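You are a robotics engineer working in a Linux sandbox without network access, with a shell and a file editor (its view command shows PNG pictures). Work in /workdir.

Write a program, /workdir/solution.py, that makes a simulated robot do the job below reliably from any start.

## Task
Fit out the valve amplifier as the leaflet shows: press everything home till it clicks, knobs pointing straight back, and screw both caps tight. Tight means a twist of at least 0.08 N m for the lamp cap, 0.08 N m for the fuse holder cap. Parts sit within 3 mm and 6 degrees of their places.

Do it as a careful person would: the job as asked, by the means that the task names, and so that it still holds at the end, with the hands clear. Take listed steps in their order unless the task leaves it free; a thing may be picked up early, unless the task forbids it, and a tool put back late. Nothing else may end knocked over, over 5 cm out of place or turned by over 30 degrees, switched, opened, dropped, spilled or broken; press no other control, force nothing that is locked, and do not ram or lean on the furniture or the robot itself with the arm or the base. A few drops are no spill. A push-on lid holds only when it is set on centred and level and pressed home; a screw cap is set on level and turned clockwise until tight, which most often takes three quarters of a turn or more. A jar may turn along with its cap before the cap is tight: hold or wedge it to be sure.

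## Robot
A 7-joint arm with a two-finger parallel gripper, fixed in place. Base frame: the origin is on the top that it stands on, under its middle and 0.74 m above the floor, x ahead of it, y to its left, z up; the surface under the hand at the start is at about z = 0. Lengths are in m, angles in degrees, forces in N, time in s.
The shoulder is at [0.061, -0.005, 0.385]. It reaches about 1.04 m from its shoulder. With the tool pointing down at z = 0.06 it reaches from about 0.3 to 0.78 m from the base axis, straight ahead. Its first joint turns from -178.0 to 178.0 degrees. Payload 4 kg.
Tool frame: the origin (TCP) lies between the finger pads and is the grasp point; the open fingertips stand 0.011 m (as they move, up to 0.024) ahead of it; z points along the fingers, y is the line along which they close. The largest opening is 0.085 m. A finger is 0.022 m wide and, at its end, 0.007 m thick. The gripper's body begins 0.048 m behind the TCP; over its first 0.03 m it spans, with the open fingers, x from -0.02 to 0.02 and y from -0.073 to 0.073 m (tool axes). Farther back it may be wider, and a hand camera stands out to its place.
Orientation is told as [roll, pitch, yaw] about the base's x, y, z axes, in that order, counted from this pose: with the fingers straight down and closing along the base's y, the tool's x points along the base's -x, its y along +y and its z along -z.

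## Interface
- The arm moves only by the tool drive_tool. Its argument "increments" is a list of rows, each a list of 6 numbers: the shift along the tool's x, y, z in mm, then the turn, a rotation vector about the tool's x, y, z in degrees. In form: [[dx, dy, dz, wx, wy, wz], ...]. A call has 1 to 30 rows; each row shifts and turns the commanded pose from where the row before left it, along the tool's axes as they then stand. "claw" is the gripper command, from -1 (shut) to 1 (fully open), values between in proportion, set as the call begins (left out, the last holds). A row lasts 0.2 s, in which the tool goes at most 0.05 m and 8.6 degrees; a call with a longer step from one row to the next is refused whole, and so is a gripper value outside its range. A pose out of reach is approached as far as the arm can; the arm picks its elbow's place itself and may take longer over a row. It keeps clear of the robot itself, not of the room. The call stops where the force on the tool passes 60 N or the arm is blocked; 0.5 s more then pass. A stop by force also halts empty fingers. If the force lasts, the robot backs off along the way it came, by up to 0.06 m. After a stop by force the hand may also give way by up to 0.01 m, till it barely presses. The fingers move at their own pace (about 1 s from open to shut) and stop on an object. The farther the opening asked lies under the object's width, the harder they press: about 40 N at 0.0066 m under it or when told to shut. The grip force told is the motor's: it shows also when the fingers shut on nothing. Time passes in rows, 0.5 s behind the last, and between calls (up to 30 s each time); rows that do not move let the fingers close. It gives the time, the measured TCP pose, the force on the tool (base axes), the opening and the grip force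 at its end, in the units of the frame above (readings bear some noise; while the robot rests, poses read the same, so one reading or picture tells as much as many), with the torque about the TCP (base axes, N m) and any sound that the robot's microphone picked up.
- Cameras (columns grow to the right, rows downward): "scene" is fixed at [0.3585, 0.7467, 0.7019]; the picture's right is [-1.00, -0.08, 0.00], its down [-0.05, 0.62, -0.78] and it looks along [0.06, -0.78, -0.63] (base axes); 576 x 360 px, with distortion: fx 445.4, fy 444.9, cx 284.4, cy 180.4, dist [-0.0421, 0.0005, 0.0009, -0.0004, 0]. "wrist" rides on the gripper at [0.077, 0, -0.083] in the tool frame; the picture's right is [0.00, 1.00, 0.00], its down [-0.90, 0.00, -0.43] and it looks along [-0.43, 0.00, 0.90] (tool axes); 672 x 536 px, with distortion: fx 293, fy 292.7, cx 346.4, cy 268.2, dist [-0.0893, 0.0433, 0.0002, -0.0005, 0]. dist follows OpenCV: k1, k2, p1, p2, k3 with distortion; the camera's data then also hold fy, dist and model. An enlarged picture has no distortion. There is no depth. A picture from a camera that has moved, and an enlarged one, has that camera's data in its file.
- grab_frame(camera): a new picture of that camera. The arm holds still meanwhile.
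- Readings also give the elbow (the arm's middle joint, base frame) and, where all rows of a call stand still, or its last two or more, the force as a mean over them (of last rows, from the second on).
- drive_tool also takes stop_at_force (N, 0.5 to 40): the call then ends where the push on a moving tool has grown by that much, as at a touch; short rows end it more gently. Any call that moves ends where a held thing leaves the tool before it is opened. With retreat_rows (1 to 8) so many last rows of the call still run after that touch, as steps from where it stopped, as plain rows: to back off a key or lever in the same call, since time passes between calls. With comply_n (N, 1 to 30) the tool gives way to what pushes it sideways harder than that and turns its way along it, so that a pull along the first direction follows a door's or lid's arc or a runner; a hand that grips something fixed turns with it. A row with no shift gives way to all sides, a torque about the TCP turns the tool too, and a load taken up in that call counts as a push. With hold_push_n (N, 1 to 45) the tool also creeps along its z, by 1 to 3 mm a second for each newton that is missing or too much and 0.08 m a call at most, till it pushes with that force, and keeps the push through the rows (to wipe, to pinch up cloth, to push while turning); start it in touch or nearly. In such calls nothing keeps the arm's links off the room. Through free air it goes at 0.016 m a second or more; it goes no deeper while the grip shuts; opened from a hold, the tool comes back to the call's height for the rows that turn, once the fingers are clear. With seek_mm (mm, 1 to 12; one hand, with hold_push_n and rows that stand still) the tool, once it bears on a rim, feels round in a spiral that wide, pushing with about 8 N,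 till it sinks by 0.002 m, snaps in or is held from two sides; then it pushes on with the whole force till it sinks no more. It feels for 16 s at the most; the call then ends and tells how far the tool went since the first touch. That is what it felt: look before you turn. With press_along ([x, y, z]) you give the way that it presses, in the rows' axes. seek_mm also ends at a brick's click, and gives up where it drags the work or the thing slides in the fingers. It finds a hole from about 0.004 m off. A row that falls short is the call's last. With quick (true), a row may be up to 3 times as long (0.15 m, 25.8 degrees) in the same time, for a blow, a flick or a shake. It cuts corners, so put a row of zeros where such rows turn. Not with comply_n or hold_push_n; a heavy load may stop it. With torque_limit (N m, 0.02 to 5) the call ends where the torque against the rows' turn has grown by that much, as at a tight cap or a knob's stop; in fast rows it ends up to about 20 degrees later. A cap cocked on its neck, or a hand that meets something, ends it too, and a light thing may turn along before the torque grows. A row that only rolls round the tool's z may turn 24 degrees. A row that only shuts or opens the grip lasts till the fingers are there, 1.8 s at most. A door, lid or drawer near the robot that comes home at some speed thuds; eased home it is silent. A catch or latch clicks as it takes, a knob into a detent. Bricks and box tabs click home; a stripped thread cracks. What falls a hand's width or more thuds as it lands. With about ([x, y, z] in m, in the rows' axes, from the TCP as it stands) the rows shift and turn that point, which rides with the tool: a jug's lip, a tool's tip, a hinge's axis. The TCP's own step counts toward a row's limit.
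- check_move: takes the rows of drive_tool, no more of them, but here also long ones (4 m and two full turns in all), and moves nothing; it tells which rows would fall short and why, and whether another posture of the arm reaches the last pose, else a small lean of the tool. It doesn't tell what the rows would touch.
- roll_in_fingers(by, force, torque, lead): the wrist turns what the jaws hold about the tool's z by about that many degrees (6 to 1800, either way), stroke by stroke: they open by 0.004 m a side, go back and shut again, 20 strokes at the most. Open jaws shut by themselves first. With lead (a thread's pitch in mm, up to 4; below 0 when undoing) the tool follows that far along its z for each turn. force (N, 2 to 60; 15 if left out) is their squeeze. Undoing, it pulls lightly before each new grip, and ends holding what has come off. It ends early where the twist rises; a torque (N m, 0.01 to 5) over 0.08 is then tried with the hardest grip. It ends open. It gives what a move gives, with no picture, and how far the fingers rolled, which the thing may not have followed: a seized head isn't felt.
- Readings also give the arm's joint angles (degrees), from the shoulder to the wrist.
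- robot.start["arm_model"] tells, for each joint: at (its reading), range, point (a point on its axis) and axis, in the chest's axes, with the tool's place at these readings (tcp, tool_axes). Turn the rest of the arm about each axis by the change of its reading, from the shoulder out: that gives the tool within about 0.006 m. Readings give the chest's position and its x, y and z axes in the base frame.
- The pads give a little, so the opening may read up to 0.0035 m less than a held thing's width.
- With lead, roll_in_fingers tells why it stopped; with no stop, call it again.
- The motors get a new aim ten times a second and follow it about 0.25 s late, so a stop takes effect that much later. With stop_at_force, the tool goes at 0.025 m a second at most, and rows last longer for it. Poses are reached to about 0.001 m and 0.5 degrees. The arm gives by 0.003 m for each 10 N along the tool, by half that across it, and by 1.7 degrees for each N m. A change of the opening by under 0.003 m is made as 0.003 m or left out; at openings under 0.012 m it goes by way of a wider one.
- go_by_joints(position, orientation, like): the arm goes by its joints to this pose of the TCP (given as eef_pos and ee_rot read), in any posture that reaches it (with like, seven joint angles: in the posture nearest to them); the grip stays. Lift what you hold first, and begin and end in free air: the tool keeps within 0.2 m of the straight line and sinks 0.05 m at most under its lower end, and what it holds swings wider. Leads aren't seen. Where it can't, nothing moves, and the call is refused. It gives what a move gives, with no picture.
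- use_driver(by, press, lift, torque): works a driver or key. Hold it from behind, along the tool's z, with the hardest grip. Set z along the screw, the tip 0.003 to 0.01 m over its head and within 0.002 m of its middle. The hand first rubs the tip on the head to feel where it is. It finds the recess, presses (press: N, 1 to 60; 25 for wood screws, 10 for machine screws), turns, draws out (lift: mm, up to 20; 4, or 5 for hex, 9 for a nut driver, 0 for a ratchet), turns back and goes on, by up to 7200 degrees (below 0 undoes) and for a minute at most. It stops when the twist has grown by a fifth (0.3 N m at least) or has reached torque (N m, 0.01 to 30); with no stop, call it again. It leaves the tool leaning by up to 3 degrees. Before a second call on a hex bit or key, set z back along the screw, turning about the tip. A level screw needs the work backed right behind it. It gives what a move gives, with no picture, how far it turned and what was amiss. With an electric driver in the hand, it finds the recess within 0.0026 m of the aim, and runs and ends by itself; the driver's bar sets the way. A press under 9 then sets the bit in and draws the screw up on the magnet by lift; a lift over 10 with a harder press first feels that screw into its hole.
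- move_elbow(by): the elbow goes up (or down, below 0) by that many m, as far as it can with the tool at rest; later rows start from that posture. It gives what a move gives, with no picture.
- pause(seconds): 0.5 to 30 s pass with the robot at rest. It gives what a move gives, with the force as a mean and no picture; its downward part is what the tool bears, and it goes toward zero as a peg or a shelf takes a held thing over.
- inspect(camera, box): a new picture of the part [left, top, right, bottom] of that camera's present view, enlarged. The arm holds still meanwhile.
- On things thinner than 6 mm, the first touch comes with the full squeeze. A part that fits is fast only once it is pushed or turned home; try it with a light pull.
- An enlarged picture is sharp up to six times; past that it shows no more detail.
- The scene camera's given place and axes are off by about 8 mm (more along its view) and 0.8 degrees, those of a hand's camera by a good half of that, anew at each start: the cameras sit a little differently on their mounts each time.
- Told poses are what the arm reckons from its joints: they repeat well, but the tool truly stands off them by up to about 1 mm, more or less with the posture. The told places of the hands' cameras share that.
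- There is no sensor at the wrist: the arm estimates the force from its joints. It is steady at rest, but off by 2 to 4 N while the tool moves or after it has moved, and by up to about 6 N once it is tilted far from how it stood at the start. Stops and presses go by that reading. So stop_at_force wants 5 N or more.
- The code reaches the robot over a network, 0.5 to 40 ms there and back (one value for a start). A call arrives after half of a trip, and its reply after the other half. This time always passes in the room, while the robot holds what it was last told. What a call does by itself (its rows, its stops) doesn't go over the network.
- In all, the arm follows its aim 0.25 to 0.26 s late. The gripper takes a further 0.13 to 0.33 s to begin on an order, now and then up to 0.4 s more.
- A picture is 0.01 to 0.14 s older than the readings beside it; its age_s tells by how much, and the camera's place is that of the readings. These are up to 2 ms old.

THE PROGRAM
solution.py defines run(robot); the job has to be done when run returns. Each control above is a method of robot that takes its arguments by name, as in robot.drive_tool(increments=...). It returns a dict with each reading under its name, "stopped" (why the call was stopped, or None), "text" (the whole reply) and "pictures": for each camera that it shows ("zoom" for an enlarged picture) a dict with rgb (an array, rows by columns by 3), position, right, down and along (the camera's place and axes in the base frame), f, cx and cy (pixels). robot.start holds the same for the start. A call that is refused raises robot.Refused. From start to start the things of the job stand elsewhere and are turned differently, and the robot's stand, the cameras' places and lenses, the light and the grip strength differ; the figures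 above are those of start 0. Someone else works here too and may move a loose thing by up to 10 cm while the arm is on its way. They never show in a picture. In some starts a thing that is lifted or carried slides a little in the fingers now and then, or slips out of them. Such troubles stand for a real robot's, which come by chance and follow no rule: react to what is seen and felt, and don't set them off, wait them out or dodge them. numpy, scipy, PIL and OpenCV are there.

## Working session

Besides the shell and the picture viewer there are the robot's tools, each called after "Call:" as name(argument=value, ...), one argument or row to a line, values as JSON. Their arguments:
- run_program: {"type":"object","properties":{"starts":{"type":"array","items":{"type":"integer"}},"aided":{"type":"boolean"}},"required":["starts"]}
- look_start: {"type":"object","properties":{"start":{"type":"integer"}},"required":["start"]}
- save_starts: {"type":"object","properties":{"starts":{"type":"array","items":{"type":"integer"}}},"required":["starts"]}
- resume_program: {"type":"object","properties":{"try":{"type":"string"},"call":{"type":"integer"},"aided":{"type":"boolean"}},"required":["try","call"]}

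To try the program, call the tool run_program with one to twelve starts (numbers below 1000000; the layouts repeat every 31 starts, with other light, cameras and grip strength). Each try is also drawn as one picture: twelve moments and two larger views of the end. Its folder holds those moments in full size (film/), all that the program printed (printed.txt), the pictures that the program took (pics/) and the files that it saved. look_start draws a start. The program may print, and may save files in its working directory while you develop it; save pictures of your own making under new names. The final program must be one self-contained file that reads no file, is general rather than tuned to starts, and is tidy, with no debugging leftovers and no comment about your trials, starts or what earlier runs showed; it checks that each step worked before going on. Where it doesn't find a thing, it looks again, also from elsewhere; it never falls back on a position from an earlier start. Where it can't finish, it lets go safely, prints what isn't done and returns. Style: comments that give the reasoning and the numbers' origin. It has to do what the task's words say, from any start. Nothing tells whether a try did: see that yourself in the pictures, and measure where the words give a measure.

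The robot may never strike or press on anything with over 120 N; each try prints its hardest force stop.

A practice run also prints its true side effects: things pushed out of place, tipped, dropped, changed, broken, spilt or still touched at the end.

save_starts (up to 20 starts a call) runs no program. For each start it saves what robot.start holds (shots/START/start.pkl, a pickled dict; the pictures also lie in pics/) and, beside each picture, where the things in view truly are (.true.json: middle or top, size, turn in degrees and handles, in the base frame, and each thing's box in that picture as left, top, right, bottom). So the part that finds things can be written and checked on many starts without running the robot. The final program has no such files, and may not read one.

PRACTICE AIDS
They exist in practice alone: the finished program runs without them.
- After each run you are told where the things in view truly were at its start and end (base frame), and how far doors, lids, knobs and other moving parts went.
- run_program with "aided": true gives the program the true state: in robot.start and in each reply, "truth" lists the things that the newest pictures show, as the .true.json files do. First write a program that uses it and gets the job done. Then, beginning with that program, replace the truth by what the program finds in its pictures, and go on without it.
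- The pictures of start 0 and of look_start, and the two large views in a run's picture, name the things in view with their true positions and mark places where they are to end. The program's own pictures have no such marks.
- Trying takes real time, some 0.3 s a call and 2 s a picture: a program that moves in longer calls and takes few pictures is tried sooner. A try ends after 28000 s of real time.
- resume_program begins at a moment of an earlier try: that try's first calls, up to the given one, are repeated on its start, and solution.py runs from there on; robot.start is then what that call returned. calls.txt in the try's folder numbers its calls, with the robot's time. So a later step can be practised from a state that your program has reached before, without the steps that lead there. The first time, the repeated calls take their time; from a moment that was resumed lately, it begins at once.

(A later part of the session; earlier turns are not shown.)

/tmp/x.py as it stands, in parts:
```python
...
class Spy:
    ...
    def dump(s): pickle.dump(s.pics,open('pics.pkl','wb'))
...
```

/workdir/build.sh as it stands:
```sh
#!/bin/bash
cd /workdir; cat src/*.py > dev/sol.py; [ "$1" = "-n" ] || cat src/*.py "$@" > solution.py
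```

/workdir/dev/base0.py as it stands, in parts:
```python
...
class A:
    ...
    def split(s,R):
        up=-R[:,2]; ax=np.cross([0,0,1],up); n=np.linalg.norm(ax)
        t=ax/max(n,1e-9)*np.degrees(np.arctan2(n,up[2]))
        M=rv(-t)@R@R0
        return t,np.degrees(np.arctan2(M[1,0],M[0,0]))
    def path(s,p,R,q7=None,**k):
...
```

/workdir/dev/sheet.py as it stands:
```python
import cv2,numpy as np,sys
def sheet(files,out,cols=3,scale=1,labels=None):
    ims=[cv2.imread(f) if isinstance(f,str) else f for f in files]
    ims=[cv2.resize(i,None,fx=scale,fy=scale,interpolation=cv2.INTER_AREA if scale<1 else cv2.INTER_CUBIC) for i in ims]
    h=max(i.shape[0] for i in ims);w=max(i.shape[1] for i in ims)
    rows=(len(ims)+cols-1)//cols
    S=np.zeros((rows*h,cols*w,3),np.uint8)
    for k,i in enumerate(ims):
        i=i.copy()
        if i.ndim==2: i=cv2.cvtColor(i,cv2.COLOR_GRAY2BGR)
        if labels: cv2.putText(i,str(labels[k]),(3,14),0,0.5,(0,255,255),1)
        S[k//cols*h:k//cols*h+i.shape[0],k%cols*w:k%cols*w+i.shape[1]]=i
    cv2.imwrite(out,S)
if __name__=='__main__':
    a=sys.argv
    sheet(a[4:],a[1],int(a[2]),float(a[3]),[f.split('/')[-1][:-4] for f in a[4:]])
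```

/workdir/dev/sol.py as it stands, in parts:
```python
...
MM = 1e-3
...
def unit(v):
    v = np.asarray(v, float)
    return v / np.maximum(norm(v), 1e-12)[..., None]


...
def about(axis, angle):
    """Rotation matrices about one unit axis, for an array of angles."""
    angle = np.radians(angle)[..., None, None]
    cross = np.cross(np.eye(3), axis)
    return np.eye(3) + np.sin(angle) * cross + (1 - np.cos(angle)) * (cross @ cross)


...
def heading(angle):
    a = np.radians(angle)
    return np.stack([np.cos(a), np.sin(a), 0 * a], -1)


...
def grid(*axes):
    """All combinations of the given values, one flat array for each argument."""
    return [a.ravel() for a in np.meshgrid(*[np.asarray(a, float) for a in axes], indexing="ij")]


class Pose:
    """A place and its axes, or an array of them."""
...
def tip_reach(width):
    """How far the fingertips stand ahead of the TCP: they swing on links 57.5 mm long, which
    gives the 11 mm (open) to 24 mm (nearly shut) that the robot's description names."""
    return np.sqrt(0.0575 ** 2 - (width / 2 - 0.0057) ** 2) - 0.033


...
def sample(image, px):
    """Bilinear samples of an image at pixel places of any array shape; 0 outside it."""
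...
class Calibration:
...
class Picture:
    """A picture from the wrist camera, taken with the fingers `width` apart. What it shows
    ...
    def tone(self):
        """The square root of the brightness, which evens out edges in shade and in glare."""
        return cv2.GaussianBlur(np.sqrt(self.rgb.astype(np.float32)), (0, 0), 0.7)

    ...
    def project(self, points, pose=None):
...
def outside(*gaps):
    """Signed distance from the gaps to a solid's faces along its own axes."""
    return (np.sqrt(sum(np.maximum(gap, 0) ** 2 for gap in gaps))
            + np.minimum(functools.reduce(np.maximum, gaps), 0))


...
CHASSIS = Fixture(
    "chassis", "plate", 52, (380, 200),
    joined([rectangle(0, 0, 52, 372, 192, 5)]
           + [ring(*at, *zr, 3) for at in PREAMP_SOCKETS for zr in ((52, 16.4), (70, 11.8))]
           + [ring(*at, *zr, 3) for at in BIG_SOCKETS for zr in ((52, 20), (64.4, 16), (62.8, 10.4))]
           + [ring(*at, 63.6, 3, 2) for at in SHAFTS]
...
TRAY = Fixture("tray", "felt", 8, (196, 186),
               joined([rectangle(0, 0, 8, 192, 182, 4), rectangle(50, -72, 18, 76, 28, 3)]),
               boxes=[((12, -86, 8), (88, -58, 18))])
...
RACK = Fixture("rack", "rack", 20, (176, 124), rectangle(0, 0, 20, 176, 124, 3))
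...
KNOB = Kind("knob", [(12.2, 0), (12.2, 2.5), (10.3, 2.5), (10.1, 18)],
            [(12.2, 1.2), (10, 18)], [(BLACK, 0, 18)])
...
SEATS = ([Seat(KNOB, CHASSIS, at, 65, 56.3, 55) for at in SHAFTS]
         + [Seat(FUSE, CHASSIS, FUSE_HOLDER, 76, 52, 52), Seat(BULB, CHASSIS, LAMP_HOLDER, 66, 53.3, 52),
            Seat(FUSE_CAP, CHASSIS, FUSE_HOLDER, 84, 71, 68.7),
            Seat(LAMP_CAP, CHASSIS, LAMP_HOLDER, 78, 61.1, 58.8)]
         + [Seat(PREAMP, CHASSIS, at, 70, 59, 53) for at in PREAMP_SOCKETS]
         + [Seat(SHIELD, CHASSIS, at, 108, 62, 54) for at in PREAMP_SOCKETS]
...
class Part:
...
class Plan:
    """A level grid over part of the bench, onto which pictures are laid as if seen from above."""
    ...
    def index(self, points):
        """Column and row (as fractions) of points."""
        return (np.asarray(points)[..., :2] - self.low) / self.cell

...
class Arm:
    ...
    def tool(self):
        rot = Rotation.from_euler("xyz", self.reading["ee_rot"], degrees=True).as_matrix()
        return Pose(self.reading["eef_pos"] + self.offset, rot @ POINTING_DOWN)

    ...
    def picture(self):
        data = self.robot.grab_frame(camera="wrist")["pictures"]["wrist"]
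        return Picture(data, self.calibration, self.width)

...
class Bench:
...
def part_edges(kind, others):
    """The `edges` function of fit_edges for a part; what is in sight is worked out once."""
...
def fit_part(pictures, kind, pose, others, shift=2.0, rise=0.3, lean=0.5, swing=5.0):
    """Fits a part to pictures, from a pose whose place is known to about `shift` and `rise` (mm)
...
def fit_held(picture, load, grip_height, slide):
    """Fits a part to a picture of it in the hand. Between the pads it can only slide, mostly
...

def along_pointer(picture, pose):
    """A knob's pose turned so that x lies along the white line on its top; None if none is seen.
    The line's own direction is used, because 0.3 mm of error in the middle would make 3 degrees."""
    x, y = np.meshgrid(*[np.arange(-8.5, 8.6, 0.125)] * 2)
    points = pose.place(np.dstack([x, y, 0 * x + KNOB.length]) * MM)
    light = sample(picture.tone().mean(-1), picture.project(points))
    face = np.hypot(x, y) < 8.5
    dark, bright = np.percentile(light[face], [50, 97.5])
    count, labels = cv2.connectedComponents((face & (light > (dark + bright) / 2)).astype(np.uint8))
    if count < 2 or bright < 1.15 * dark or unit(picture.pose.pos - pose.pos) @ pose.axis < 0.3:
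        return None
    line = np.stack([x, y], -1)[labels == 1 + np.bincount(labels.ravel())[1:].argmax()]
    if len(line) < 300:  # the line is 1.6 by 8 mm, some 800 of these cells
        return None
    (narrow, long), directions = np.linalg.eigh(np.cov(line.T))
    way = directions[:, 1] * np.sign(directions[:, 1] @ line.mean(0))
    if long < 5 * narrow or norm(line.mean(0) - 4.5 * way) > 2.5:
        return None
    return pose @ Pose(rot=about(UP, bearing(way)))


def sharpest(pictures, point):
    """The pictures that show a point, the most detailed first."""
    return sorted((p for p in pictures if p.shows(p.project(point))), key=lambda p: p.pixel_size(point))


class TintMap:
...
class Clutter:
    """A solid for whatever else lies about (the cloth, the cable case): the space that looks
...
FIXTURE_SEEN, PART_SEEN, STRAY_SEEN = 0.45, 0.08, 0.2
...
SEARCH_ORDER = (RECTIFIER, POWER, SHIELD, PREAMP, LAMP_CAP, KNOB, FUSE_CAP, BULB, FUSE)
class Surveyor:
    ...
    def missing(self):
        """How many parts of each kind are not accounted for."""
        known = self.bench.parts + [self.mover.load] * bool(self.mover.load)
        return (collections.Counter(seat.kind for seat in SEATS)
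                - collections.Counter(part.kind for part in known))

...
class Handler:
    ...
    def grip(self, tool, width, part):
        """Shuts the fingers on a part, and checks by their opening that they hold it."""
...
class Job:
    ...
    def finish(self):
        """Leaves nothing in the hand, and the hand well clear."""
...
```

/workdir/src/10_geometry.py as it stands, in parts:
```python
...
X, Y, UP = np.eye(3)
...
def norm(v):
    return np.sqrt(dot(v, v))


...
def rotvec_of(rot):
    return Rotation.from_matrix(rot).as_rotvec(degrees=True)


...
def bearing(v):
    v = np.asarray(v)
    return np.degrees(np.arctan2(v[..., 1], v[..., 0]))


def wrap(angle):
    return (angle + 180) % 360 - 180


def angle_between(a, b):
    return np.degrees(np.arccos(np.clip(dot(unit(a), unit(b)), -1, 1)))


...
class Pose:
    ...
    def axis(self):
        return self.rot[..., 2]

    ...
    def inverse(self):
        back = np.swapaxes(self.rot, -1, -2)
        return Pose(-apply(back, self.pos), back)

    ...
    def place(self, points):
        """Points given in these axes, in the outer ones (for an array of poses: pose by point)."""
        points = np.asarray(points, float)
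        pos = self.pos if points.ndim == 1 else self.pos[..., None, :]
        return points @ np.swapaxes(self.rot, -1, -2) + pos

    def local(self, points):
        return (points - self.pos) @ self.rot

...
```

```bash
cd /workdir; cat > dev/dev.py <<'E'


# ---------------- development wrapper ----------------
import pickle, time, sys, traceback
TN={'knob':'amplifier knob','fuse':'mains fuse','bulb':'pilot bulb','shield':'valve shield','rectifier':'rectifier valve'}
class Spy:
    def __init__(s, robot):
        s.r=robot; s.start=robot.start; s.Refused=robot.Refused; s.n=0; s.f=open('log.txt','w'); s.e=open('ev.txt','w'); s.last=robot.start; s.truth=[]; s.widths={}
    def ev(s,*a):
        print(s.n,'t%.0f'%s.last['time'],*a,file=s.e,flush=True); print('   #',*a,file=s.f,flush=True)
    def __getattr__(s,name):
        def call(**k):
            s.n+=1
            try: r=getattr(s.r,name)(**k)
            except s.Refused as e:
                print(s.n,name,'REFUSED',e,file=s.f); raise
            if name in('grab_frame','inspect'):
                s.truth=r.get('truth',[]); s.widths[s.n]=s.last['width']; print(s.n,name,file=s.f)
            elif 'eef_pos' in r:
                s.last=r
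                kk={a:(b if a!='increments' else len(b)) for a,b in k.items() if a not in('like','position','orientation','press_along')}
                kk=' '.join('%s=%s'%(a[:5],round(b,2)) for a,b in kk.items())
                print(s.n,name[:5],kk,'t',r['time'],np.round(np.array(r['eef_pos'])*1e3,1).tolist(),np.round(r['ee_rot']).astype(int).tolist(),'F',r['ft_force'],'Tz',r['ft_torque'][2],'w',round(r['width']*1e3,1),round(r['gripper_force']),'q',[round(x) for x in r['joint angles']],r.get('heard') or '',(r['stopped'] or '')[:70],file=s.f,flush=True)
                if r.get('heard') and 'snap' not in str(r['heard']): s.ev('HEARD',r['heard'])
                if r['stopped'] and 'as was asked' not in r['stopped']: s.ev('STOP',r['stopped'][:110])
            return r
        return call
def mm(v): return '(%s)'%' '.join('%.1f'%x for x in np.asarray(v)*1e3)
def pdesc(p): return '%s %s %s'%(p.kind.name,'(%d %d %d)'%tuple(p.middle*1e3),'up%.0f'%angle_between(p.pose.axis,UP) if p.upright else 'LY%.0f/%.0f'%(bearing(p.pose.axis),angle_between(p.pose.axis,UP)))
def terr(R,p):
    T=[t for t in R.truth if t['name']==TN.get(p.kind.name,p.kind.name)]
    if not T: return ''
    t=min(T,key=lambda t:norm(t['centre']-p.middle)); d=p.middle-t['centre']
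    return 'T%s/%s'%(mm(d),t['tilt']) if norm(d)<0.03 else ''
def snap(job,name):
    b=job.bench; pk=lambda P:(np.array(P.pos),np.array(P.rot)); c=job.arm.calibration
    pickle.dump(dict(parts=[(p.kind.name,pk(p.pose),SEATS.index(p.seat) if p.seat else None) for p in b.parts],poses={f.name:pk(p) for f,p in b.poses.items()},
      clutter=[(c_.plan.middle,c_.level,c_.aside) for c_ in b.clutter],level=b.level,bare=b.bare,err=pk(c.mount_error),plate=c.plate_rgb,widths=job.arm.robot.widths,
      load=(job.mover.load.kind.name,pk(job.mover.load.pose)) if job.mover.load else None,tool=pk(job.arm.tool),failed=[pk(p) for p in job.planner.failed]),open(name+'.pkl','wb'))
def hook(owner,name,after=None,before=None):
    f=getattr(owner,name) if not isinstance(owner,dict) else owner[name]
    def g(*a,**k):
        c=before(*a,**k) if before else None
        r=f(*a,**k)
        if after: after(r,c,*a,**k)
        return r
    if isinstance(owner,dict): owner[name]=g
    else: setattr(owner,name,g)
def run(robot):
    R=Spy(robot); job=Job(R); G=globals(); last={}; ev=R.ev; cpu=time.process_time(); troubles=[]
    def keep(key): return lambda r,c,*a,**k: last.__setitem__(key,r)
    for n in('fit_part','fit_either_way','fit_held','fit_fixture','along_pointer'): hook(G,n,keep(n))
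    sc=lambda s:'%d/%d'%(s.edges*100,s.tints*100)
    hook(G,'calibrate',lambda r,c,*a:ev('calib',mm(r[0].pos),rotvec_of(r[0].rot).round(2),'chassis',mm(r[1].pos),'%.1f s%.2f'%(r[1].yaw,r[2])))
    hook(Surveyor,'study',lambda r,c,s,p:ev('study',mm(p[:2]),'missing',{k.name:n for k,n in s.missing().items()}))
    hook(Surveyor,'locate',lambda r,c,s,f,*a:r and ev('located',f.name,mm(s.bench.poses[f].pos),'%.1f'%s.bench.poses[f].yaw))
    hook(Surveyor,'examine',lambda r,c,s,p:ev('examine',pdesc(last['fit_either_way'].part),sc(last['fit_either_way']),'ok' if last['fit_either_way'].score>STRAY_SEEN else 'NO',terr(R,last['fit_either_way'].part)))
    hook(Surveyor,'search',lambda r,c,*a,**k:snap(job,'s%04d'%R.n))
    hook(Surveyor,'glance',lambda r,c,s,p,**k:ev(' glance',p.kind.name,sc(last['fit_part']),'d',mm(last['fit_part'].part.pose.pos-c.pos),'a%.1f'%angle_between(c.axis,last['fit_part'].part.pose.axis),'z%.1f'%(p.pose.pos[2]*1e3),
         ('ptr %.1f%s'%(wrap(p.pose.yaw-job.bench.poses[CHASSIS].yaw-90),'' if last.get('along_pointer') else '?')) if p.kind is KNOB else '',terr(R,p),'' if r else 'FAIL'),lambda s,p,**k:p.pose)
    def tdesc(T):
        if not T: return None
        g=T.goals[0]; tool=T.part.pose@T.grip
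        return '%s c%.1f a%.0f h%.0f tilt%.0f -> %s'%(pdesc(T.part),T.cost,angle_between(T.grip.axis,-UP),T.grip.place([0,0,tip_reach(T.width)])[2]*1e3,angle_between(tool.axis,-UP),'seat' if g.seat and g.seat.fixture is CHASSIS else 'stand' if g.pose.axis[2]>.7 else 'lay')
    def planned(r,c,*a):
        ev('PLAN',tdesc(r),'cpu%.0f'%(time.process_time()-c))
        if not r or r.cost>6: snap(job,'p%04d'%R.n)
    for n in('next_transfer','clearing_transfer'): hook(Planner,n,planned,lambda *a:time.process_time())
    hook(Planner,'stroke',lambda r,c,*a:ev(' stroke tilt%.0f sweep%.0f'%(angle_between(r[0].axis,-UP),r[2])))
    hook(Handler,'grip',lambda r,c,s,tool,w,p:p.seat or ev(' grip w%.1f/%.1f f%.0f'%(s.arm.width*1e3,w*1e3,s.arm.reading['gripper_force']),'off',mm(tool.local(s.arm.tool.pos))))
    def held(r,c,s,**k):
        if 'fit_held' not in last: return
        S=last.pop('fit_held'); d=(s.arm.tool@c).inverse()@S.part.pose
        ev(' held',sc(S),'d',mm(S.part.pose.pos-(s.arm.tool@c).pos),'a%.1f'%angle_between(d.axis,UP),('spin%.1f%s'%(d.yaw,'' if last.get('along_pointer') else '?')) if S.part.kind is KNOB else '',terr(R,S.part))
    hook(Handler,'measure_held',held,lambda s,**k:s.mover.load.pose)
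    hook(Handler,'refit',lambda r,c,s,f:ev(' refit s%.2f'%last['fit_fixture'][1],mm((r@c).pos-c.pos),'%.2f'%r.yaw),lambda s,f:s.bench.poses[f])
    hook(Handler,'insert',lambda r,c,s,g,t:ev(' inserted foot',mm(s.held().pose.pos-s.bench.place(g.seat,0).pos),'clicks',s.arm.clicks-c),lambda s,*a:s.arm.clicks)
    hook(Handler,'press_on_top',lambda r,c,s,p:ev(' top press',p.clicked))
    hook(Handler,'turn_knob',lambda r,c,s,p,a:ev(' turned knob %.1f'%a))
    hook(Handler,'screw_tight',lambda r,c,s,p:ev(' screwed',r))
    def rec(s,t,seat): ev('TROUBLE',t); troubles.append('%d:%s'%(R.n,str(t)[:40])); snap(job,'t%04d'%R.n)
    hook(Job,'recover',None,rec)
    hook(Job,'fill',None,lambda s,seat:ev('== seat',SEATS.index(seat),seat.kind.name))
    G['print']=lambda *a,**k:__import__('builtins').print(*a,**k) if 'file' in k else None
    try:
        try: job.run()
        except Trouble as t: ev('GAVE UP',t)
        job.finish()
    except Exception: ev('EXC',traceback.format_exc()); sys.stdout.write(traceback.format_exc()[-400:])
    snap(job,'end'); del G['print']
    print('done',len(job.done),'t%.0f'%R.last['time'],'cpu%.0f'%(time.process_time()-cpu),'calls',R.n,len(troubles),'troubles',' | '.join(troubles[:3]))
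E
./build.sh dev/dev.py
```

```text
(no output)
```

Call:
run_program(
  starts=[29],
  aided=true,
)

```text
start 29: the program ran to its end; ended at 514 s after 429 calls; force stops 0; side effects: none; picture: runs/017_start29/film.png
truly, at the start (base frame, m): amplifier chassis middle [0.28, 0.21, 0.057], turned -90.0 degrees; preamp valve middle [0.238, 0.582, 0.041], turned -90.0 degrees; valve shield middle [0.51, -0.083, 0.014], turned -8.0 degrees; preamp valve middle [0.238, 0.522, 0.041], turned -90.0 degrees; preamp valve middle [0.238, 0.462, 0.041], turned -90.0 degrees; valve shield middle [0.348, -0.18, 0.039], turned -90.0 degrees; power valve middle [0.3, 0.582, 0.05], turned -90.0 degrees; power valve middle [0.3, 0.522, 0.05], turned -90.0 degrees; rectifier valve middle [0.3, 0.462, 0.055], turned -90.0 degrees; amplifier knob middle [0.298, -0.047, 0.017], turned -70.0 degrees; amplifier knob middle [0.298, -0.109, 0.017], turned -125.0 degrees; amplifier knob middle [0.298, -0.171, 0.017], turned -40.0 degrees; amplifier knob middle [0.255, -0.059, 0.017], turned -100.0 degrees; amplifier knob middle [0.255, -0.121, 0.017], turned -60.0 degrees; amplifier knob middle [0.255, -0.183, 0.017], turned -145.0 degrees; lamp cap middle [0.21, -0.045, 0.023], turned -90.0 degrees
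truly, at the end (base frame, m): amplifier chassis middle [0.28, 0.21, 0.057], turned -90.0 degrees; mains fuse middle [0.208, -0.145, 0.024], turned -90.0 degrees; preamp valve middle [0.238, 0.582, 0.041], turned -90.0 degrees; valve shield middle [0.51, -0.083, 0.014], turned -8.0 degrees; preamp valve middle [0.238, 0.522, 0.041], turned -90.0 degrees; valve shield middle [0.384, -0.002, 0.014], turned 88.0 degrees; preamp valve middle [0.238, 0.462, 0.041], turned -90.0 degrees; valve shield middle [0.348, -0.18, 0.039], turned -90.0 degrees; power valve middle [0.3, 0.582, 0.05], turned -90.0 degrees; power valve middle [0.3, 0.522, 0.05], turned -90.0 degrees; rectifier valve middle [0.3, 0.462, 0.055], turned -90.0 degrees; amplifier knob middle [0.298, -0.047, 0.017], turned -70.0 degrees; amplifier knob middle [0.212, 0.277, 0.064], turned -93.0 degrees; amplifier knob middle [0.298, -0.171, 0.017], turned -40.0 degrees; amplifier knob middle [0.255, -0.059, 0.017], turned -100.0 degrees; amplifier knob middle [0.212, 0.321, 0.064], turned -90.0 degrees
done 2 t514 cpu24 calls 429 0 troubles
```

```bash
cd /workdir; head -60 runs/017_start29/ev.txt; tail -12 runs/017_start29/ev.txt
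```

```text
24 t34 calib (3.4 0.7 0.3) [0.22 0.15 0.12] chassis (280.4 210.5 0.2) -89.9 s0.82
41 t50 located rack (270.7 522.5 0.1) 90.0
41 t50 study (280.1 530.5) missing {'knob': 6, 'fuse': 1, 'bulb': 1, 'fuse cap': 1, 'lamp cap': 1, 'shield': 3}
59 t76 located tray (280.5 -114.8 0.2) -90.0
59 t76 study (280.7 -109.5) missing {'shield': 2}
74 t105 examine shield (384 0 14) LY-2/90 68/89 ok T(0.4 1.2 0.3)/90
92 t131 examine shield (510 -81 14) LY82/90 76/77 ok T(0.2 1.2 0.3)/90
92 t131 == seat 0 knob
92 t131 PLAN knob (255 -182 16) up0 c1.2 a8 h10 tilt8 -> seat cpu0
96 t138  glance knob 93/76 d (0.3 0.2 -0.0) a0.1 z7.9 ptr -55.2  
103 t146  grip w20.4/20.0 f39 off (0.1 0.2 -0.5)
107 t155  held 94/66 d (-0.6 -0.4 -0.7) a1.5 spin0.4 
108 t155  refit s0.79 (0.1 -0.2 0.0) -0.04
115 t163  inserted foot (0.4 0.4 54.1) clicks 1
118 t166  glance knob 89/84 d (0.2 0.3 -0.4) a1.5 z54.8 ptr 0.0 T(0.9 0.7 -0.2)/0 
118 t166 == seat 1 knob
118 t166 PLAN knob (255 -120 16) up0 c1.4 a15 h10 tilt15 -> seat cpu0
122 t173  glance knob 91/66 d (0.6 0.4 -0.0) a0.1 z7.9 ptr 30.4 T(1.3 0.7 -0.1)/0 
127 t179  grip w20.4/21.0 f39 off (0.4 0.2 0.2)
131 t186  held 98/32 d (-0.4 0.1 -0.3) a3.1 spin-0.0? T(0.2 0.4 -0.8)/0
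132 t186  refit s0.84 (0.2 0.1 0.0) 0.09
141 t197  inserted foot (-0.1 0.7 54.1) clicks 1
144 t200  glance knob 95/68 d (0.4 0.5 -0.5) a1.4 z54.8 ptr 0.0 T(1.1 0.7 -0.2)/0 
144 t200 == seat 2 knob
144 t200 PLAN knob (298 -108 16) up0 c1.2 a15 h10 tilt15 -> seat cpu0
148 t206  glance knob 93/66 d (1.0 0.2 -0.0) a0.1 z7.8 ptr -35.1 T(1.4 0.5 -0.2)/0 
154 t214  grip w20.8/21.0 f38 off (-0.4 -0.3 0.1)
158 t220  held 95/59 d (-1.2 -0.7 -0.4) a0.6 spin-2.8 T(0.5 0.2 -0.5)/3
159 t220  refit s0.82 (-0.1 0.4 0.1) -0.06
168 t230  inserted foot (-0.2 -0.3 54.4) clicks 1
171 t233  glance knob 93/70 d (-0.1 -0.2 -0.8) a1.5 z54.5 ptr -3.0 T(0.6 0.7 -0.5)/0 
171 t233  stroke tilt16 sweep30
180 t244  turned knob 3.0
181 t244  glance knob 93/69 d (0.1 0.0 -0.3) a0.1 z54.2 ptr -2.9 T(0.7 0.7 -0.8)/0 
181 t244  stroke tilt16 sweep30
193 t258  turned knob 2.9
194 t258  glance knob 92/69 d (-0.3 -0.1 0.6) a0.1 z54.7 ptr -3.4 T(0.4 0.6 -0.3)/0 
194 t258  stroke tilt16 sweep30
205 t271  turned knob 3.4
206 t271  glance knob 94/68 d (-0.0 0.1 -0.3) a0.0 z54.4 ptr -3.9 T(0.4 0.6 -0.6)/0 
206 t271  stroke tilt16 sweep30
218 t285  turned knob 3.9
219 t285  glance knob 90/66 d (-0.0 -0.0 -0.1) a0.1 z54.3 ptr -3.8 T(0.4 0.6 -0.7)/0 
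219 t285  stroke tilt17 sweep30
231 t299  turned knob 3.8
232 t299  glance knob 93/66 d (-0.1 -0.1 0.2) a0.1 z54.5 ptr -3.5 T(0.2 0.5 -0.5)/0 
232 t299  stroke tilt16 sweep30
244 t313  turned knob 3.5
245 t313  glance knob 88/67 d (0.1 -0.3 -0.0) a0.1 z54.5 ptr -4.1 T(0.4 0.2 -0.5)/0 
245 t313  stroke tilt16 sweep30
253 t323  turned knob 4.1
254 t323  glance knob 95/64 d (-0.1 0.2 -0.7) a0.1 z53.8 ptr -3.5 T(0.3 0.5 -1.2)/0 
254 t323  stroke tilt17 sweep30
266 t338  turned knob 3.5
267 t338  glance knob 89/68 d (-0.1 0.0 0.1) a0.1 z53.8 ptr -4.1 T(0.2 0.5 -1.2)/0 
267 t338  stroke tilt17 sweep30
275 t348  turned knob 4.1
276 t348  glance knob 90/66 d (-0.1 0.0 0.2) a0.0 z54.1 ptr -4.0 T(0.1 0.5 -0.9)/0 
276 t348  stroke tilt17 sweep30
288 t362  turned knob 4.0
392 t475  turned knob 3.9
393 t475  glance knob 89/67 d (0.1 -0.1 -0.1) a0.1 z54.1 ptr -3.7 T(0.5 0.5 -0.9)/0 
393 t475  stroke tilt16 sweep30
405 t488  turned knob 3.7
406 t488  glance knob 89/66 d (-0.1 0.0 -0.1) a0.0 z54.0 ptr -3.9 T(0.4 0.5 -1.0)/0 
406 t488  stroke tilt16 sweep30
415 t500  turned knob 3.9
416 t500  glance knob 91/66 d (-0.1 0.0 0.0) a0.0 z54.0 ptr -3.8 T(0.3 0.5 -1.0)/0 
416 t500  stroke tilt16 sweep30
427 t512  turned knob 3.8
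428 t512  glance knob 91/66 d (-0.0 -0.2 -0.0) a0.1 z54.0 ptr -4.0 T(0.3 0.3 -1.0)/0 
428 t512 GAVE UP gave up on the knob
```

```bash
cd /workdir; P=runs/017_start29/pics; python3 dev/sheet.py view/a.png 4 0.55 $P/107_zoom.png $P/131_zoom.png $P/158_zoom.png $P/171_zoom.png; sed -n '/^148 /,/^172 /p' runs/017_start29/log.txt | grep -v '#' | cut -c1-190
```

```text
148 inspect
149 drive incre=7 stop_=7.0 t 208.6 [302.2, -109.3, 49.6] [0, -15, 175] F [0.0, 0.3, 1.7] Tz 0.04 w 33.2 0 q [-18, 49, 3, 127, 6, 19, 9]  
150 drive incre=2 t 209.5 [302.2, -109.4, 49.8] [0, -15, 175] F [0.0, 0.4, 1.7] Tz 0.05 w 33.2 0 q [-18, 49, 3, 127, 6, 19, 9]  
151 drive incre=2 t 210.4 [301.0, -109.8, 49.7] [0, -15, 175] F [-0.6, -0.3, 0.8] Tz 0.02 w 33.2 0 q [-19, 49, 2, 127, 6, 19, 10]  
152 drive incre=2 t 211.3 [301.7, -109.5, 49.9] [0, -15, 175] F [-0.9, 0.7, 0.2] Tz 0.13 w 33.2 0 q [-19, 49, 2, 127, 6, 19, 10]  
153 drive incre=3 stop_=7.0 t 212.4 [300.9, -109.2, 41.5] [0, -15, 176] F [-1.1, -0.1, 0.4] Tz 0.01 w 33.2 0 q [-18, 50, 3, 127, 6, 18, 9]  
154 drive incre=1 claw=-1.0 t 213.7 [301.2, -109.1, 41.8] [0, -15, 176] F [-1.3, -0.1, 0.7] Tz 0.02 w 20.8 38 q [-18, 50, 3, 127, 6, 18, 9]  
155 drive incre=4 t 215.1 [301.7, -108.7, 61.3] [0, -15, 176] F [0.0, -0.7, -0.5] Tz 0.02 w 20.8 39 q [-18, 47, 3, 127, 6, 21, 9]  
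156 drive incre=16 t 218.9 [214.6, 277.5, 182.0] [0, -15, -150] F [-0.5, -0.1, 0.5] Tz 0.04 w 20.8 39 q [43, 32, -16, 116, 2, 46, -29]  
157 drive incre=3 t 220.0 [214.3, 277.6, 112.9] [0, -15, -150] F [0.2, 0.3, 2.0] Tz 0.23 w 20.8 39 q [45, 42, -14, 117, 4, 36, -30]  
158 inspect
159 grab_frame
160 drive incre=2 t 221.1 [215.7, 279.1, 103.9] [0, -16, -146] F [-1.2, 0.6, 0.2] Tz 0.16 w 20.8 39 q [45, 44, -14, 116, 6, 36, -28]  
161 drive incre=2 t 222.0 [215.8, 279.0, 104.2] [0, -16, -146] F [-1.2, 0.6, 0.3] Tz 0.17 w 20.8 39 q [45, 44, -14, 116, 6, 36, -28]  
162 drive incre=2 t 222.9 [214.2, 279.2, 103.1] [0, -15, -147] F [0.4, 0.4, 0.0] Tz 0.11 w 20.8 38 q [46, 43, -14, 117, 6, 35, -29]  
163 drive incre=2 t 223.8 [215.7, 279.0, 103.0] [0, -16, -147] F [0.6, 0.1, 0.2] Tz -0.06 w 20.8 39 q [45, 44, -14, 116, 5, 35, -28]  
164 drive incre=2 t 224.7 [215.6, 279.1, 104.0] [0, -16, -146] F [-0.1, 0.4, -0.1] Tz 0.01 w 20.8 39 q [45, 44, -14, 116, 6, 36, -28]  
165 drive incre=6 stop_=7.0 t 226.7 [215.0, 279.2, 90.5] [0, -15, -147] F [0.1, 0.4, 1.6] Tz 0.1 w 20.8 39 q [47, 45, -13, 117, 6, 33, -29]  stopped in row 6: the force on the tool changed b
166 drive incre=4 hold_=16 t 228.0 [215.2, 279.2, 89.7] [0, -15, -146] F [-0.9, -1.4, 15.8] Tz 0.15 w 20.8 39 q [47, 45, -13, 117, 6, 33, -29]  
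167 drive incre=4 hold_=26 t 229.3 [214.8, 279.1, 88.9] [0, -15, -146] F [-0.8, -1.8, 24.7] Tz 0.16 w 20.8 38 q [47, 46, -13, 117, 6, 33, -29] snap 
168 drive incre=3 hold_=3 t 230.4 [214.7, 278.9, 89.0] [0, -15, -146] F [0.5, 0.7, 1.3] Tz 0.18 w 20.8 38 q [47, 45, -13, 117, 6, 33, -29]  
169 drive incre=1 claw=-0.22 t 231.6 [214.8, 279.0, 88.9] [0, -16, -147] F [0.6, 0.7, 0.2] Tz 0.23 w 33.2 0 q [46, 46, -13, 116, 6, 33, -29]  
170 drive incre=5 t 233.1 [214.8, 278.9, 128.8] [0, -15, -146] F [0.4, 0.3, -0.1] Tz 0.02 w 33.2 0 q [46, 40, -14, 116, 5, 39, -28]  
171 inspect
172 drive incre=1 claw=-0.22 t 234.0 [214.8, 278.8, 128.5] [0, -15, -146] F [0.3, 0.2, -0.1] Tz 0.02 w 33.2 0 q [46, 40, -14, 116, 5, 39, -28]  [ WARN:0@0.009] global loadsave.cpp:275 findDecoder imread_('runs/017_start29/pics/107_zoom.png'): can't open/read file: check file path/integrity
[ WARN:0@0.009] global loadsave.cpp:275 findDecoder imread_('runs/017_start29/pics/131_zoom.png'): can't open/read file: check file path/integrity
[ WARN:0@0.009] global loadsave.cpp:275 findDecoder imread_('runs/017_start29/pics/158_zoom.png'): can't open/read file: check file path/integrity
[ WARN:0@0.009] global loadsave.cpp:275 findDecoder imread_('runs/017_start29/pics/171_zoom.png'): can't open/read file: check file path/integrity
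Traceback (most recent call last):
  File "/workdir/dev/sheet.py", line 16, in <module>
    sheet(a[4:],a[1],int(a[2]),float(a[3]),[f.split('/')[-1][:-4] for f in a[4:]])
    ~~~~~^^^^^^^^^^^^^^^^^^^^^^^^^^^^^^^^^^^^^^^^^^^^^^^^^^^^^^^^^^^^^^^^^^^^^^^^^
  File "/workdir/dev/sheet.py", line 4, in sheet
    ims=[cv2.resize(i,None,fx=scale,fy=scale,interpolation=cv2.INTER_AREA if scale<1 else cv2.INTER_CUBIC) for i in ims]
         ~~~~~~~~~~^^^^^^^^^^^^^^^^^^^^^^^^^^^^^^^^^^^^^^^^^^^^^^^^^^^^^^^^^^^^^^^^^^^^^^^^^^^^^^^^^^^^^^^
cv2.error: OpenCV(4.12.0) /io/opencv/modules/imgproc/src/resize.cpp:4208: error: (-215:Assertion failed) !ssize.empty() in function 'resize'
```

View /workdir/view/a.png

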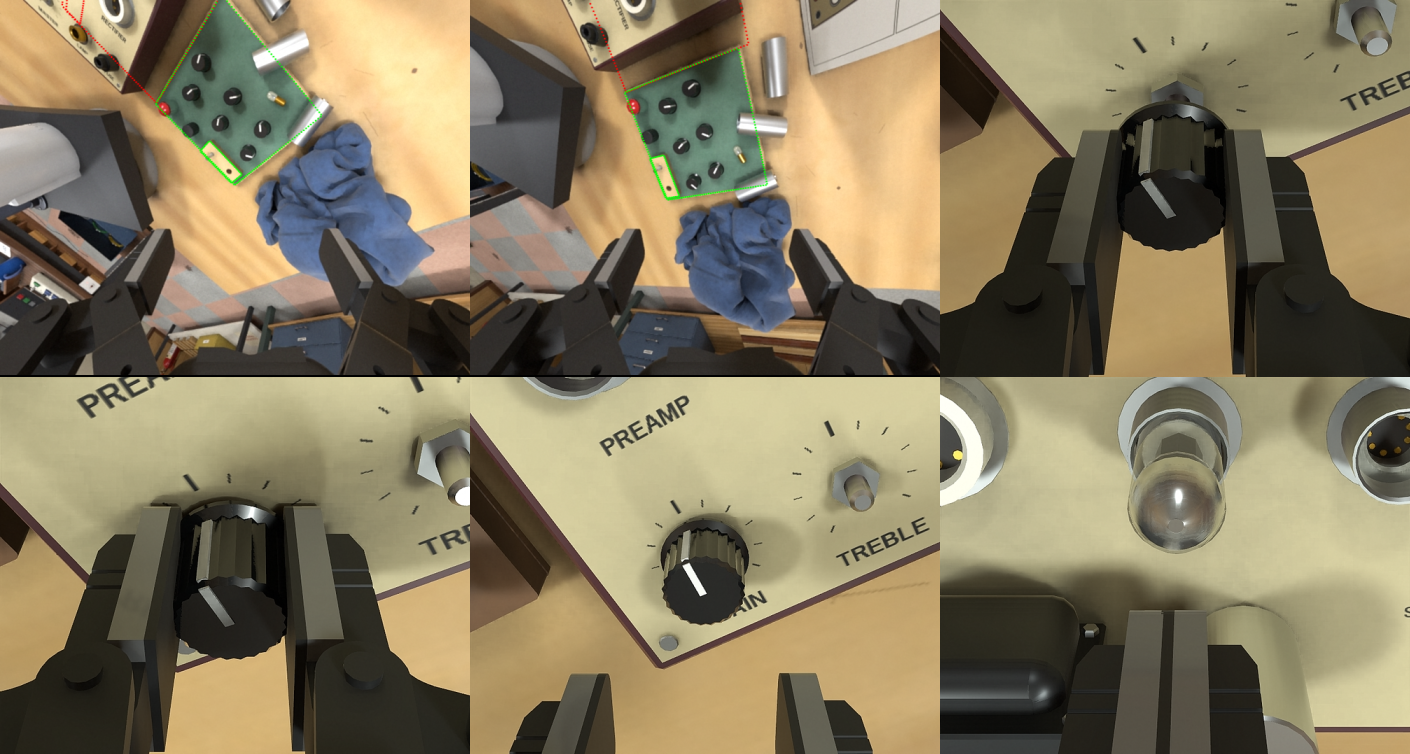

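```bash
cd /workdir; ls runs/017_start29/pics | grep png | tr '\n' ' '; sed -n '105,109p' runs/017_start29/calls.txt; grep -n -i "refus" runs/017_start29/log.txt | head -3; cat runs/017_start29/printed.txt | tail -3
```

```text
000_scene.png 000_wrist.png 005_wrist.png 010_wrist.png 014_wrist.png 017_wrist.png 022_wrist.png 026_wrist.png 029_wrist.png 034_wrist.png 035_zoom.png 039_wrist.png 040_zoom.png 043_wrist.png 044_zoom.png 048_wrist.png 049_zoom.png 056_wrist.png 057_zoom.png 060_wrist.png 061_zoom.png 065_wrist.png 066_zoom.png 069_wrist.png 070_zoom.png 074_zoom.png 077_zoom.png 081_zoom.png 084_zoom.png 088_zoom.png 093_zoom.png 099_zoom.png 103_zoom.png 106_zoom.png 109_zoom.png 114_zoom.png 127_zoom.png 128_wrist.png 139_zoom.png 144_zoom.png 154_zoom.png 155_wrist.png 168_zoom.png 173_zoom.png 184_zoom.png 185_wrist.png 198_zoom.png 209_zoom.png 223_zoom.png 236_zoom.png 249_zoom.png 263_zoom.png 277_zoom.png 287_zoom.png 301_zoom.png 310_zoom.png 324_zoom.png 338_zoom.png 349_zoom.png 363_zoom.png 375_zoom.png 388_zoom.png 399_zoom.png 412_zoom.png 422_zoom.png 433_zoom.png 447_zoom.png 457_zoom.png 469_zoom.png 105 152.9 s drive_tool
106 155.0 s drive_tool
107 155.0 s inspect
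108 155.1 s grab_frame
109 156.1 s drive_tool
done 2 t514 cpu24 calls 429 0 troubles 
```

```bash
cd /workdir; cat > dev/rn.py <<'E'
from sol import *
import pickle,glob,json,os,time,sys
from sheet import sheet
KINDS={k.name:k for k in SEARCH_ORDER}
def rundir(r): return glob.glob('/workdir/runs/%03d_start%s/'%(int(r.split(':')[0]),r.split(':')[1] if ':' in r else '*'))[0]
class Run:
    def __init__(s,r):
        s.d=rundir(r); f=s.d+'end.pkl'
        if not os.path.exists(f): f=sorted(glob.glob(s.d+'[spt][0-9]*.pkl'),key=lambda x:x[-8:])[-1]
        s.st=pickle.load(open(f,'rb')); s.cal=Calibration(Pose(*s.st['err']),s.st['plate'])
        files=sorted([f for f in glob.glob(s.d+'pics/*.png') if not os.path.basename(f).startswith('000')],key=lambda f:int(os.path.basename(f).split('_')[0]))
        calls=[int(l.split()[0]) for l in open(s.d+'calls.txt') if l.split()[-1] in('inspect','grab_frame')]
        mine=[int(l.split()[0]) for l in open(s.d+'log.txt') if l.split()[-1] in('inspect','grab_frame')]
        s.files=dict(zip(mine,files[len(files)-len(mine):] if len(files)>len(mine) else files))
    def pic(s,n,margin=3*MM):
        d=json.load(open(s.files[n][:-3]+'json')); d['rgb']=cv2.imread(s.files[n])[...,::-1]
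        return Picture(d,s.cal,s.st['widths'].get(n,0.085),margin)
    def bench(s,name='end'):
        st=pickle.load(open(s.d+name+'.pkl','rb')); b=Bench(); b.level=st['level']; b.bare=st['bare']
        b.poses={f:Pose(*st['poses'][f.name]) for f in (CHASSIS,TRAY,RACK) if f.name in st['poses']}
        b.parts=[Part(KINDS[n],Pose(*p),None if k is None else SEATS[k]) for n,p,k in st['parts']]
        for mid,lv,aside in st['clutter']:
            c=Clutter.__new__(Clutter); c.plan=Plan(mid,0.26,2*MM); c.level=lv; c.aside=aside; b.clutter.append(c)
        b.st=st; return b
def bgr(P): return P.rgb[...,::-1].copy()
def dots(im,P,pts,col=(0,0,255),r=10):
    for u,v in P.project(pts): cv2.circle(im,(int(u*16),int(v*16)),r,col,-1,cv2.LINE_AA,4)
    return im
def draw(im,P,part,col=(0,0,255)):
    pts,_=part_edges(part.kind,[])(P,part.pose); return dots(im,P,part.pose.place(pts),col,14)
if __name__=='__main__':
    # rn.py cols scale run:start n n n run:start n n ...
    ims=[];lab=[]
    for a in sys.argv[3:]:
        if ':' in a: R=Run(a); name=a
        else:
            n=max(k for k in R.files if k<=int(a)); ims.append(R.files[n]); lab.append('%s #%d'%(name,n))
    sheet(ims,'/workdir/view/a.png',int(sys.argv[1]),float(sys.argv[2]),lab)
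E
python3 dev/rn.py 4 0.55 17:29 107 131 158 171
```

```text
(no output)
```

View /workdir/view/a.png

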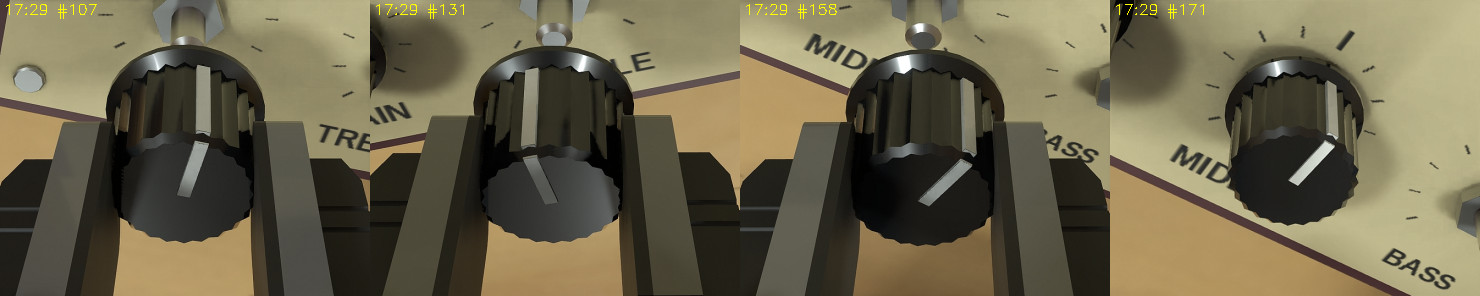

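```bash
cd /workdir; python3 - <<'E'
def sub(f,a,b,n=1):
    s=open(f).read(); assert a in s,(f,a); open(f,'w').write(s.replace(a,b,n))
s=open('src/57_finding.py').read()
a=s.index("def along_pointer"); b=s.index("def sharpest")
s=s[:a]+'''def along_pointer(picture, pose):
    """A knob's pose turned so that x lies along the white bar on its top; None if none is seen.
    The bar's own direction is used, because 0.3 mm of error in the middle would make 3 degrees."""
    light = picture.tone().mean(-1)

    def steps(angles, asides):
        """How much lighter it is just inside each long side of a bar 1.6 mm wide than outside."""
        along, across = heading(angles)[:, None, None], heading(angles + 90)[:, None, None]
        points = (np.arange(2.5, 8.3, 0.25)[:, None] * along + UP * (KNOB.length + 0.3)
                  + (asides[:, None] + [-1.05, -0.55, 0.55, 1.05])[..., None, None] * across)
        seen = sample(light, picture.project(pose.place(points * MM)))
        return np.stack([seen[:, 1] - seen[:, 0], seen[:, 2] - seen[:, 3]], 1)

    rough = 0
    for angles, asides in ((np.arange(0, 360, 3), np.arange(-1.2, 1.3, 0.15)),
                           (np.arange(-9, 9.1, 0.3), np.arange(-1.4, 1.41, 0.04))):
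        angles, asides = grid(rough + angles, asides)
        contrast = np.sqrt(np.maximum(steps(angles, asides), 0)).mean(-1).prod(-1)
        near_best = contrast > 0.93 * contrast.max()
        rough = angles[contrast.argmax()] if not rough else angles[near_best].mean()
        rough += 360  # so that the second round is told from the first
    facing = unit(picture.pose.pos - pose.pos) @ pose.axis
    return pose @ Pose(rot=about(UP, rough)) if contrast.max() > 0.35 and facing > 0.3 else None


'''+s[b:]
open('src/57_finding.py','w').write(s)
E
python3 - <<'E'
s=open('/workdir/src/57_finding.py').read()
a=s.index("    def steps(angles, asides):"); b=s.index("def sharpest")
s=s[:a]+'''    def contrast(angles, asides):
        """How much lighter it is just inside both long sides of a bar 1.6 mm wide than outside."""
        along, across = heading(angles)[:, None, None], heading(angles + 90)[:, None, None]
        points = (np.arange(2.5, 8.3, 0.25)[:, None] * along + UP * (KNOB.length + 0.3)
                  + (asides[:, None] + [-1.05, -0.55, 0.55, 1.05])[..., None, None] * across)
        seen = sample(light, picture.project(pose.place(points * MM)))
        return np.sqrt(np.maximum(seen[:, [1, 2]] - seen[:, [0, 3]], 0)).mean(-1).prod(-1)

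    angles, asides = grid(np.arange(0, 360, 3), np.arange(-1.2, 1.3, 0.15))
    rough = angles[contrast(angles, asides).argmax()]
    angles, asides = grid(rough + np.arange(-12, 12.1, 0.3), np.arange(-1.6, 1.61, 0.04))
    scores = contrast(angles, asides)
    if scores.max() < 0.35 or unit(picture.pose.pos - pose.pos) @ pose.axis < 0.3:
        return None
    return pose @ Pose(rot=about(UP, angles[scores > 0.9 * scores.max()].mean()))


'''+s[b:]
open('/workdir/src/57_finding.py','w').write(s)
E
./build.sh -n; cd dev; cat > h3.py <<'E'
from rn import *
R=Run('17:29'); b=R.bench()
import sol
for n,k in ((107,0),(118,0),(131,1),(144,1),(158,2),(171,2),(181,2),(194,2),(428,2)):
    P=R.pic(n,0.5*MM); pose=b.place(SEATS[k],55 if n not in(107,131,158) else 79)
    S=fit_part([P],KNOB,pose,[],shift=1.5,rise=0.3,lean=0.05)
    q=along_pointer(P,S.part.pose)
    free=fit_held(P,Part(KNOB,P.tool.inverse()@S.part.pose),0.014,3)
    print(n,'%.2f'%S.edges,None if q is None else round(wrap(q.yaw-pose.yaw),1),'free %.2f'%free.edges,((free.part.pose.pos-S.part.pose.pos)*1e3).round(1),angle_between(free.part.pose.axis,UP).round(1))
E
python3 h3.py
```

```text
107 0.89 -0.0 free 0.96 [-0.7 -0.2 -0.5] 1.6
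118 0.89 -0.0 free 0.96 [-0.7 -0.2 -0.5] 1.2
131 0.76 -0.5 free 0.91 [ 0.7 -0.1  0.3] 3.5
144 0.91 -0.1 free 0.97 [-0.8  0.3 -0.5] 1.5
158 0.73 -3.9 free 0.88 [-1.  -0.6 -0.5] 4.3
171 0.91 -2.7 free 0.96 [-1.2 -0.6 -0.9] 1.8
181 0.86 -2.7 free 0.94 [-0.6 -1.  -0.9] 1.7
194 0.76 -2.7 free 0.86 [ 0.1  0.2 -0.1] 3.5
428 0.71 -2.7 free 0.82 [-0.  -0.  -0.1] 3.7
```

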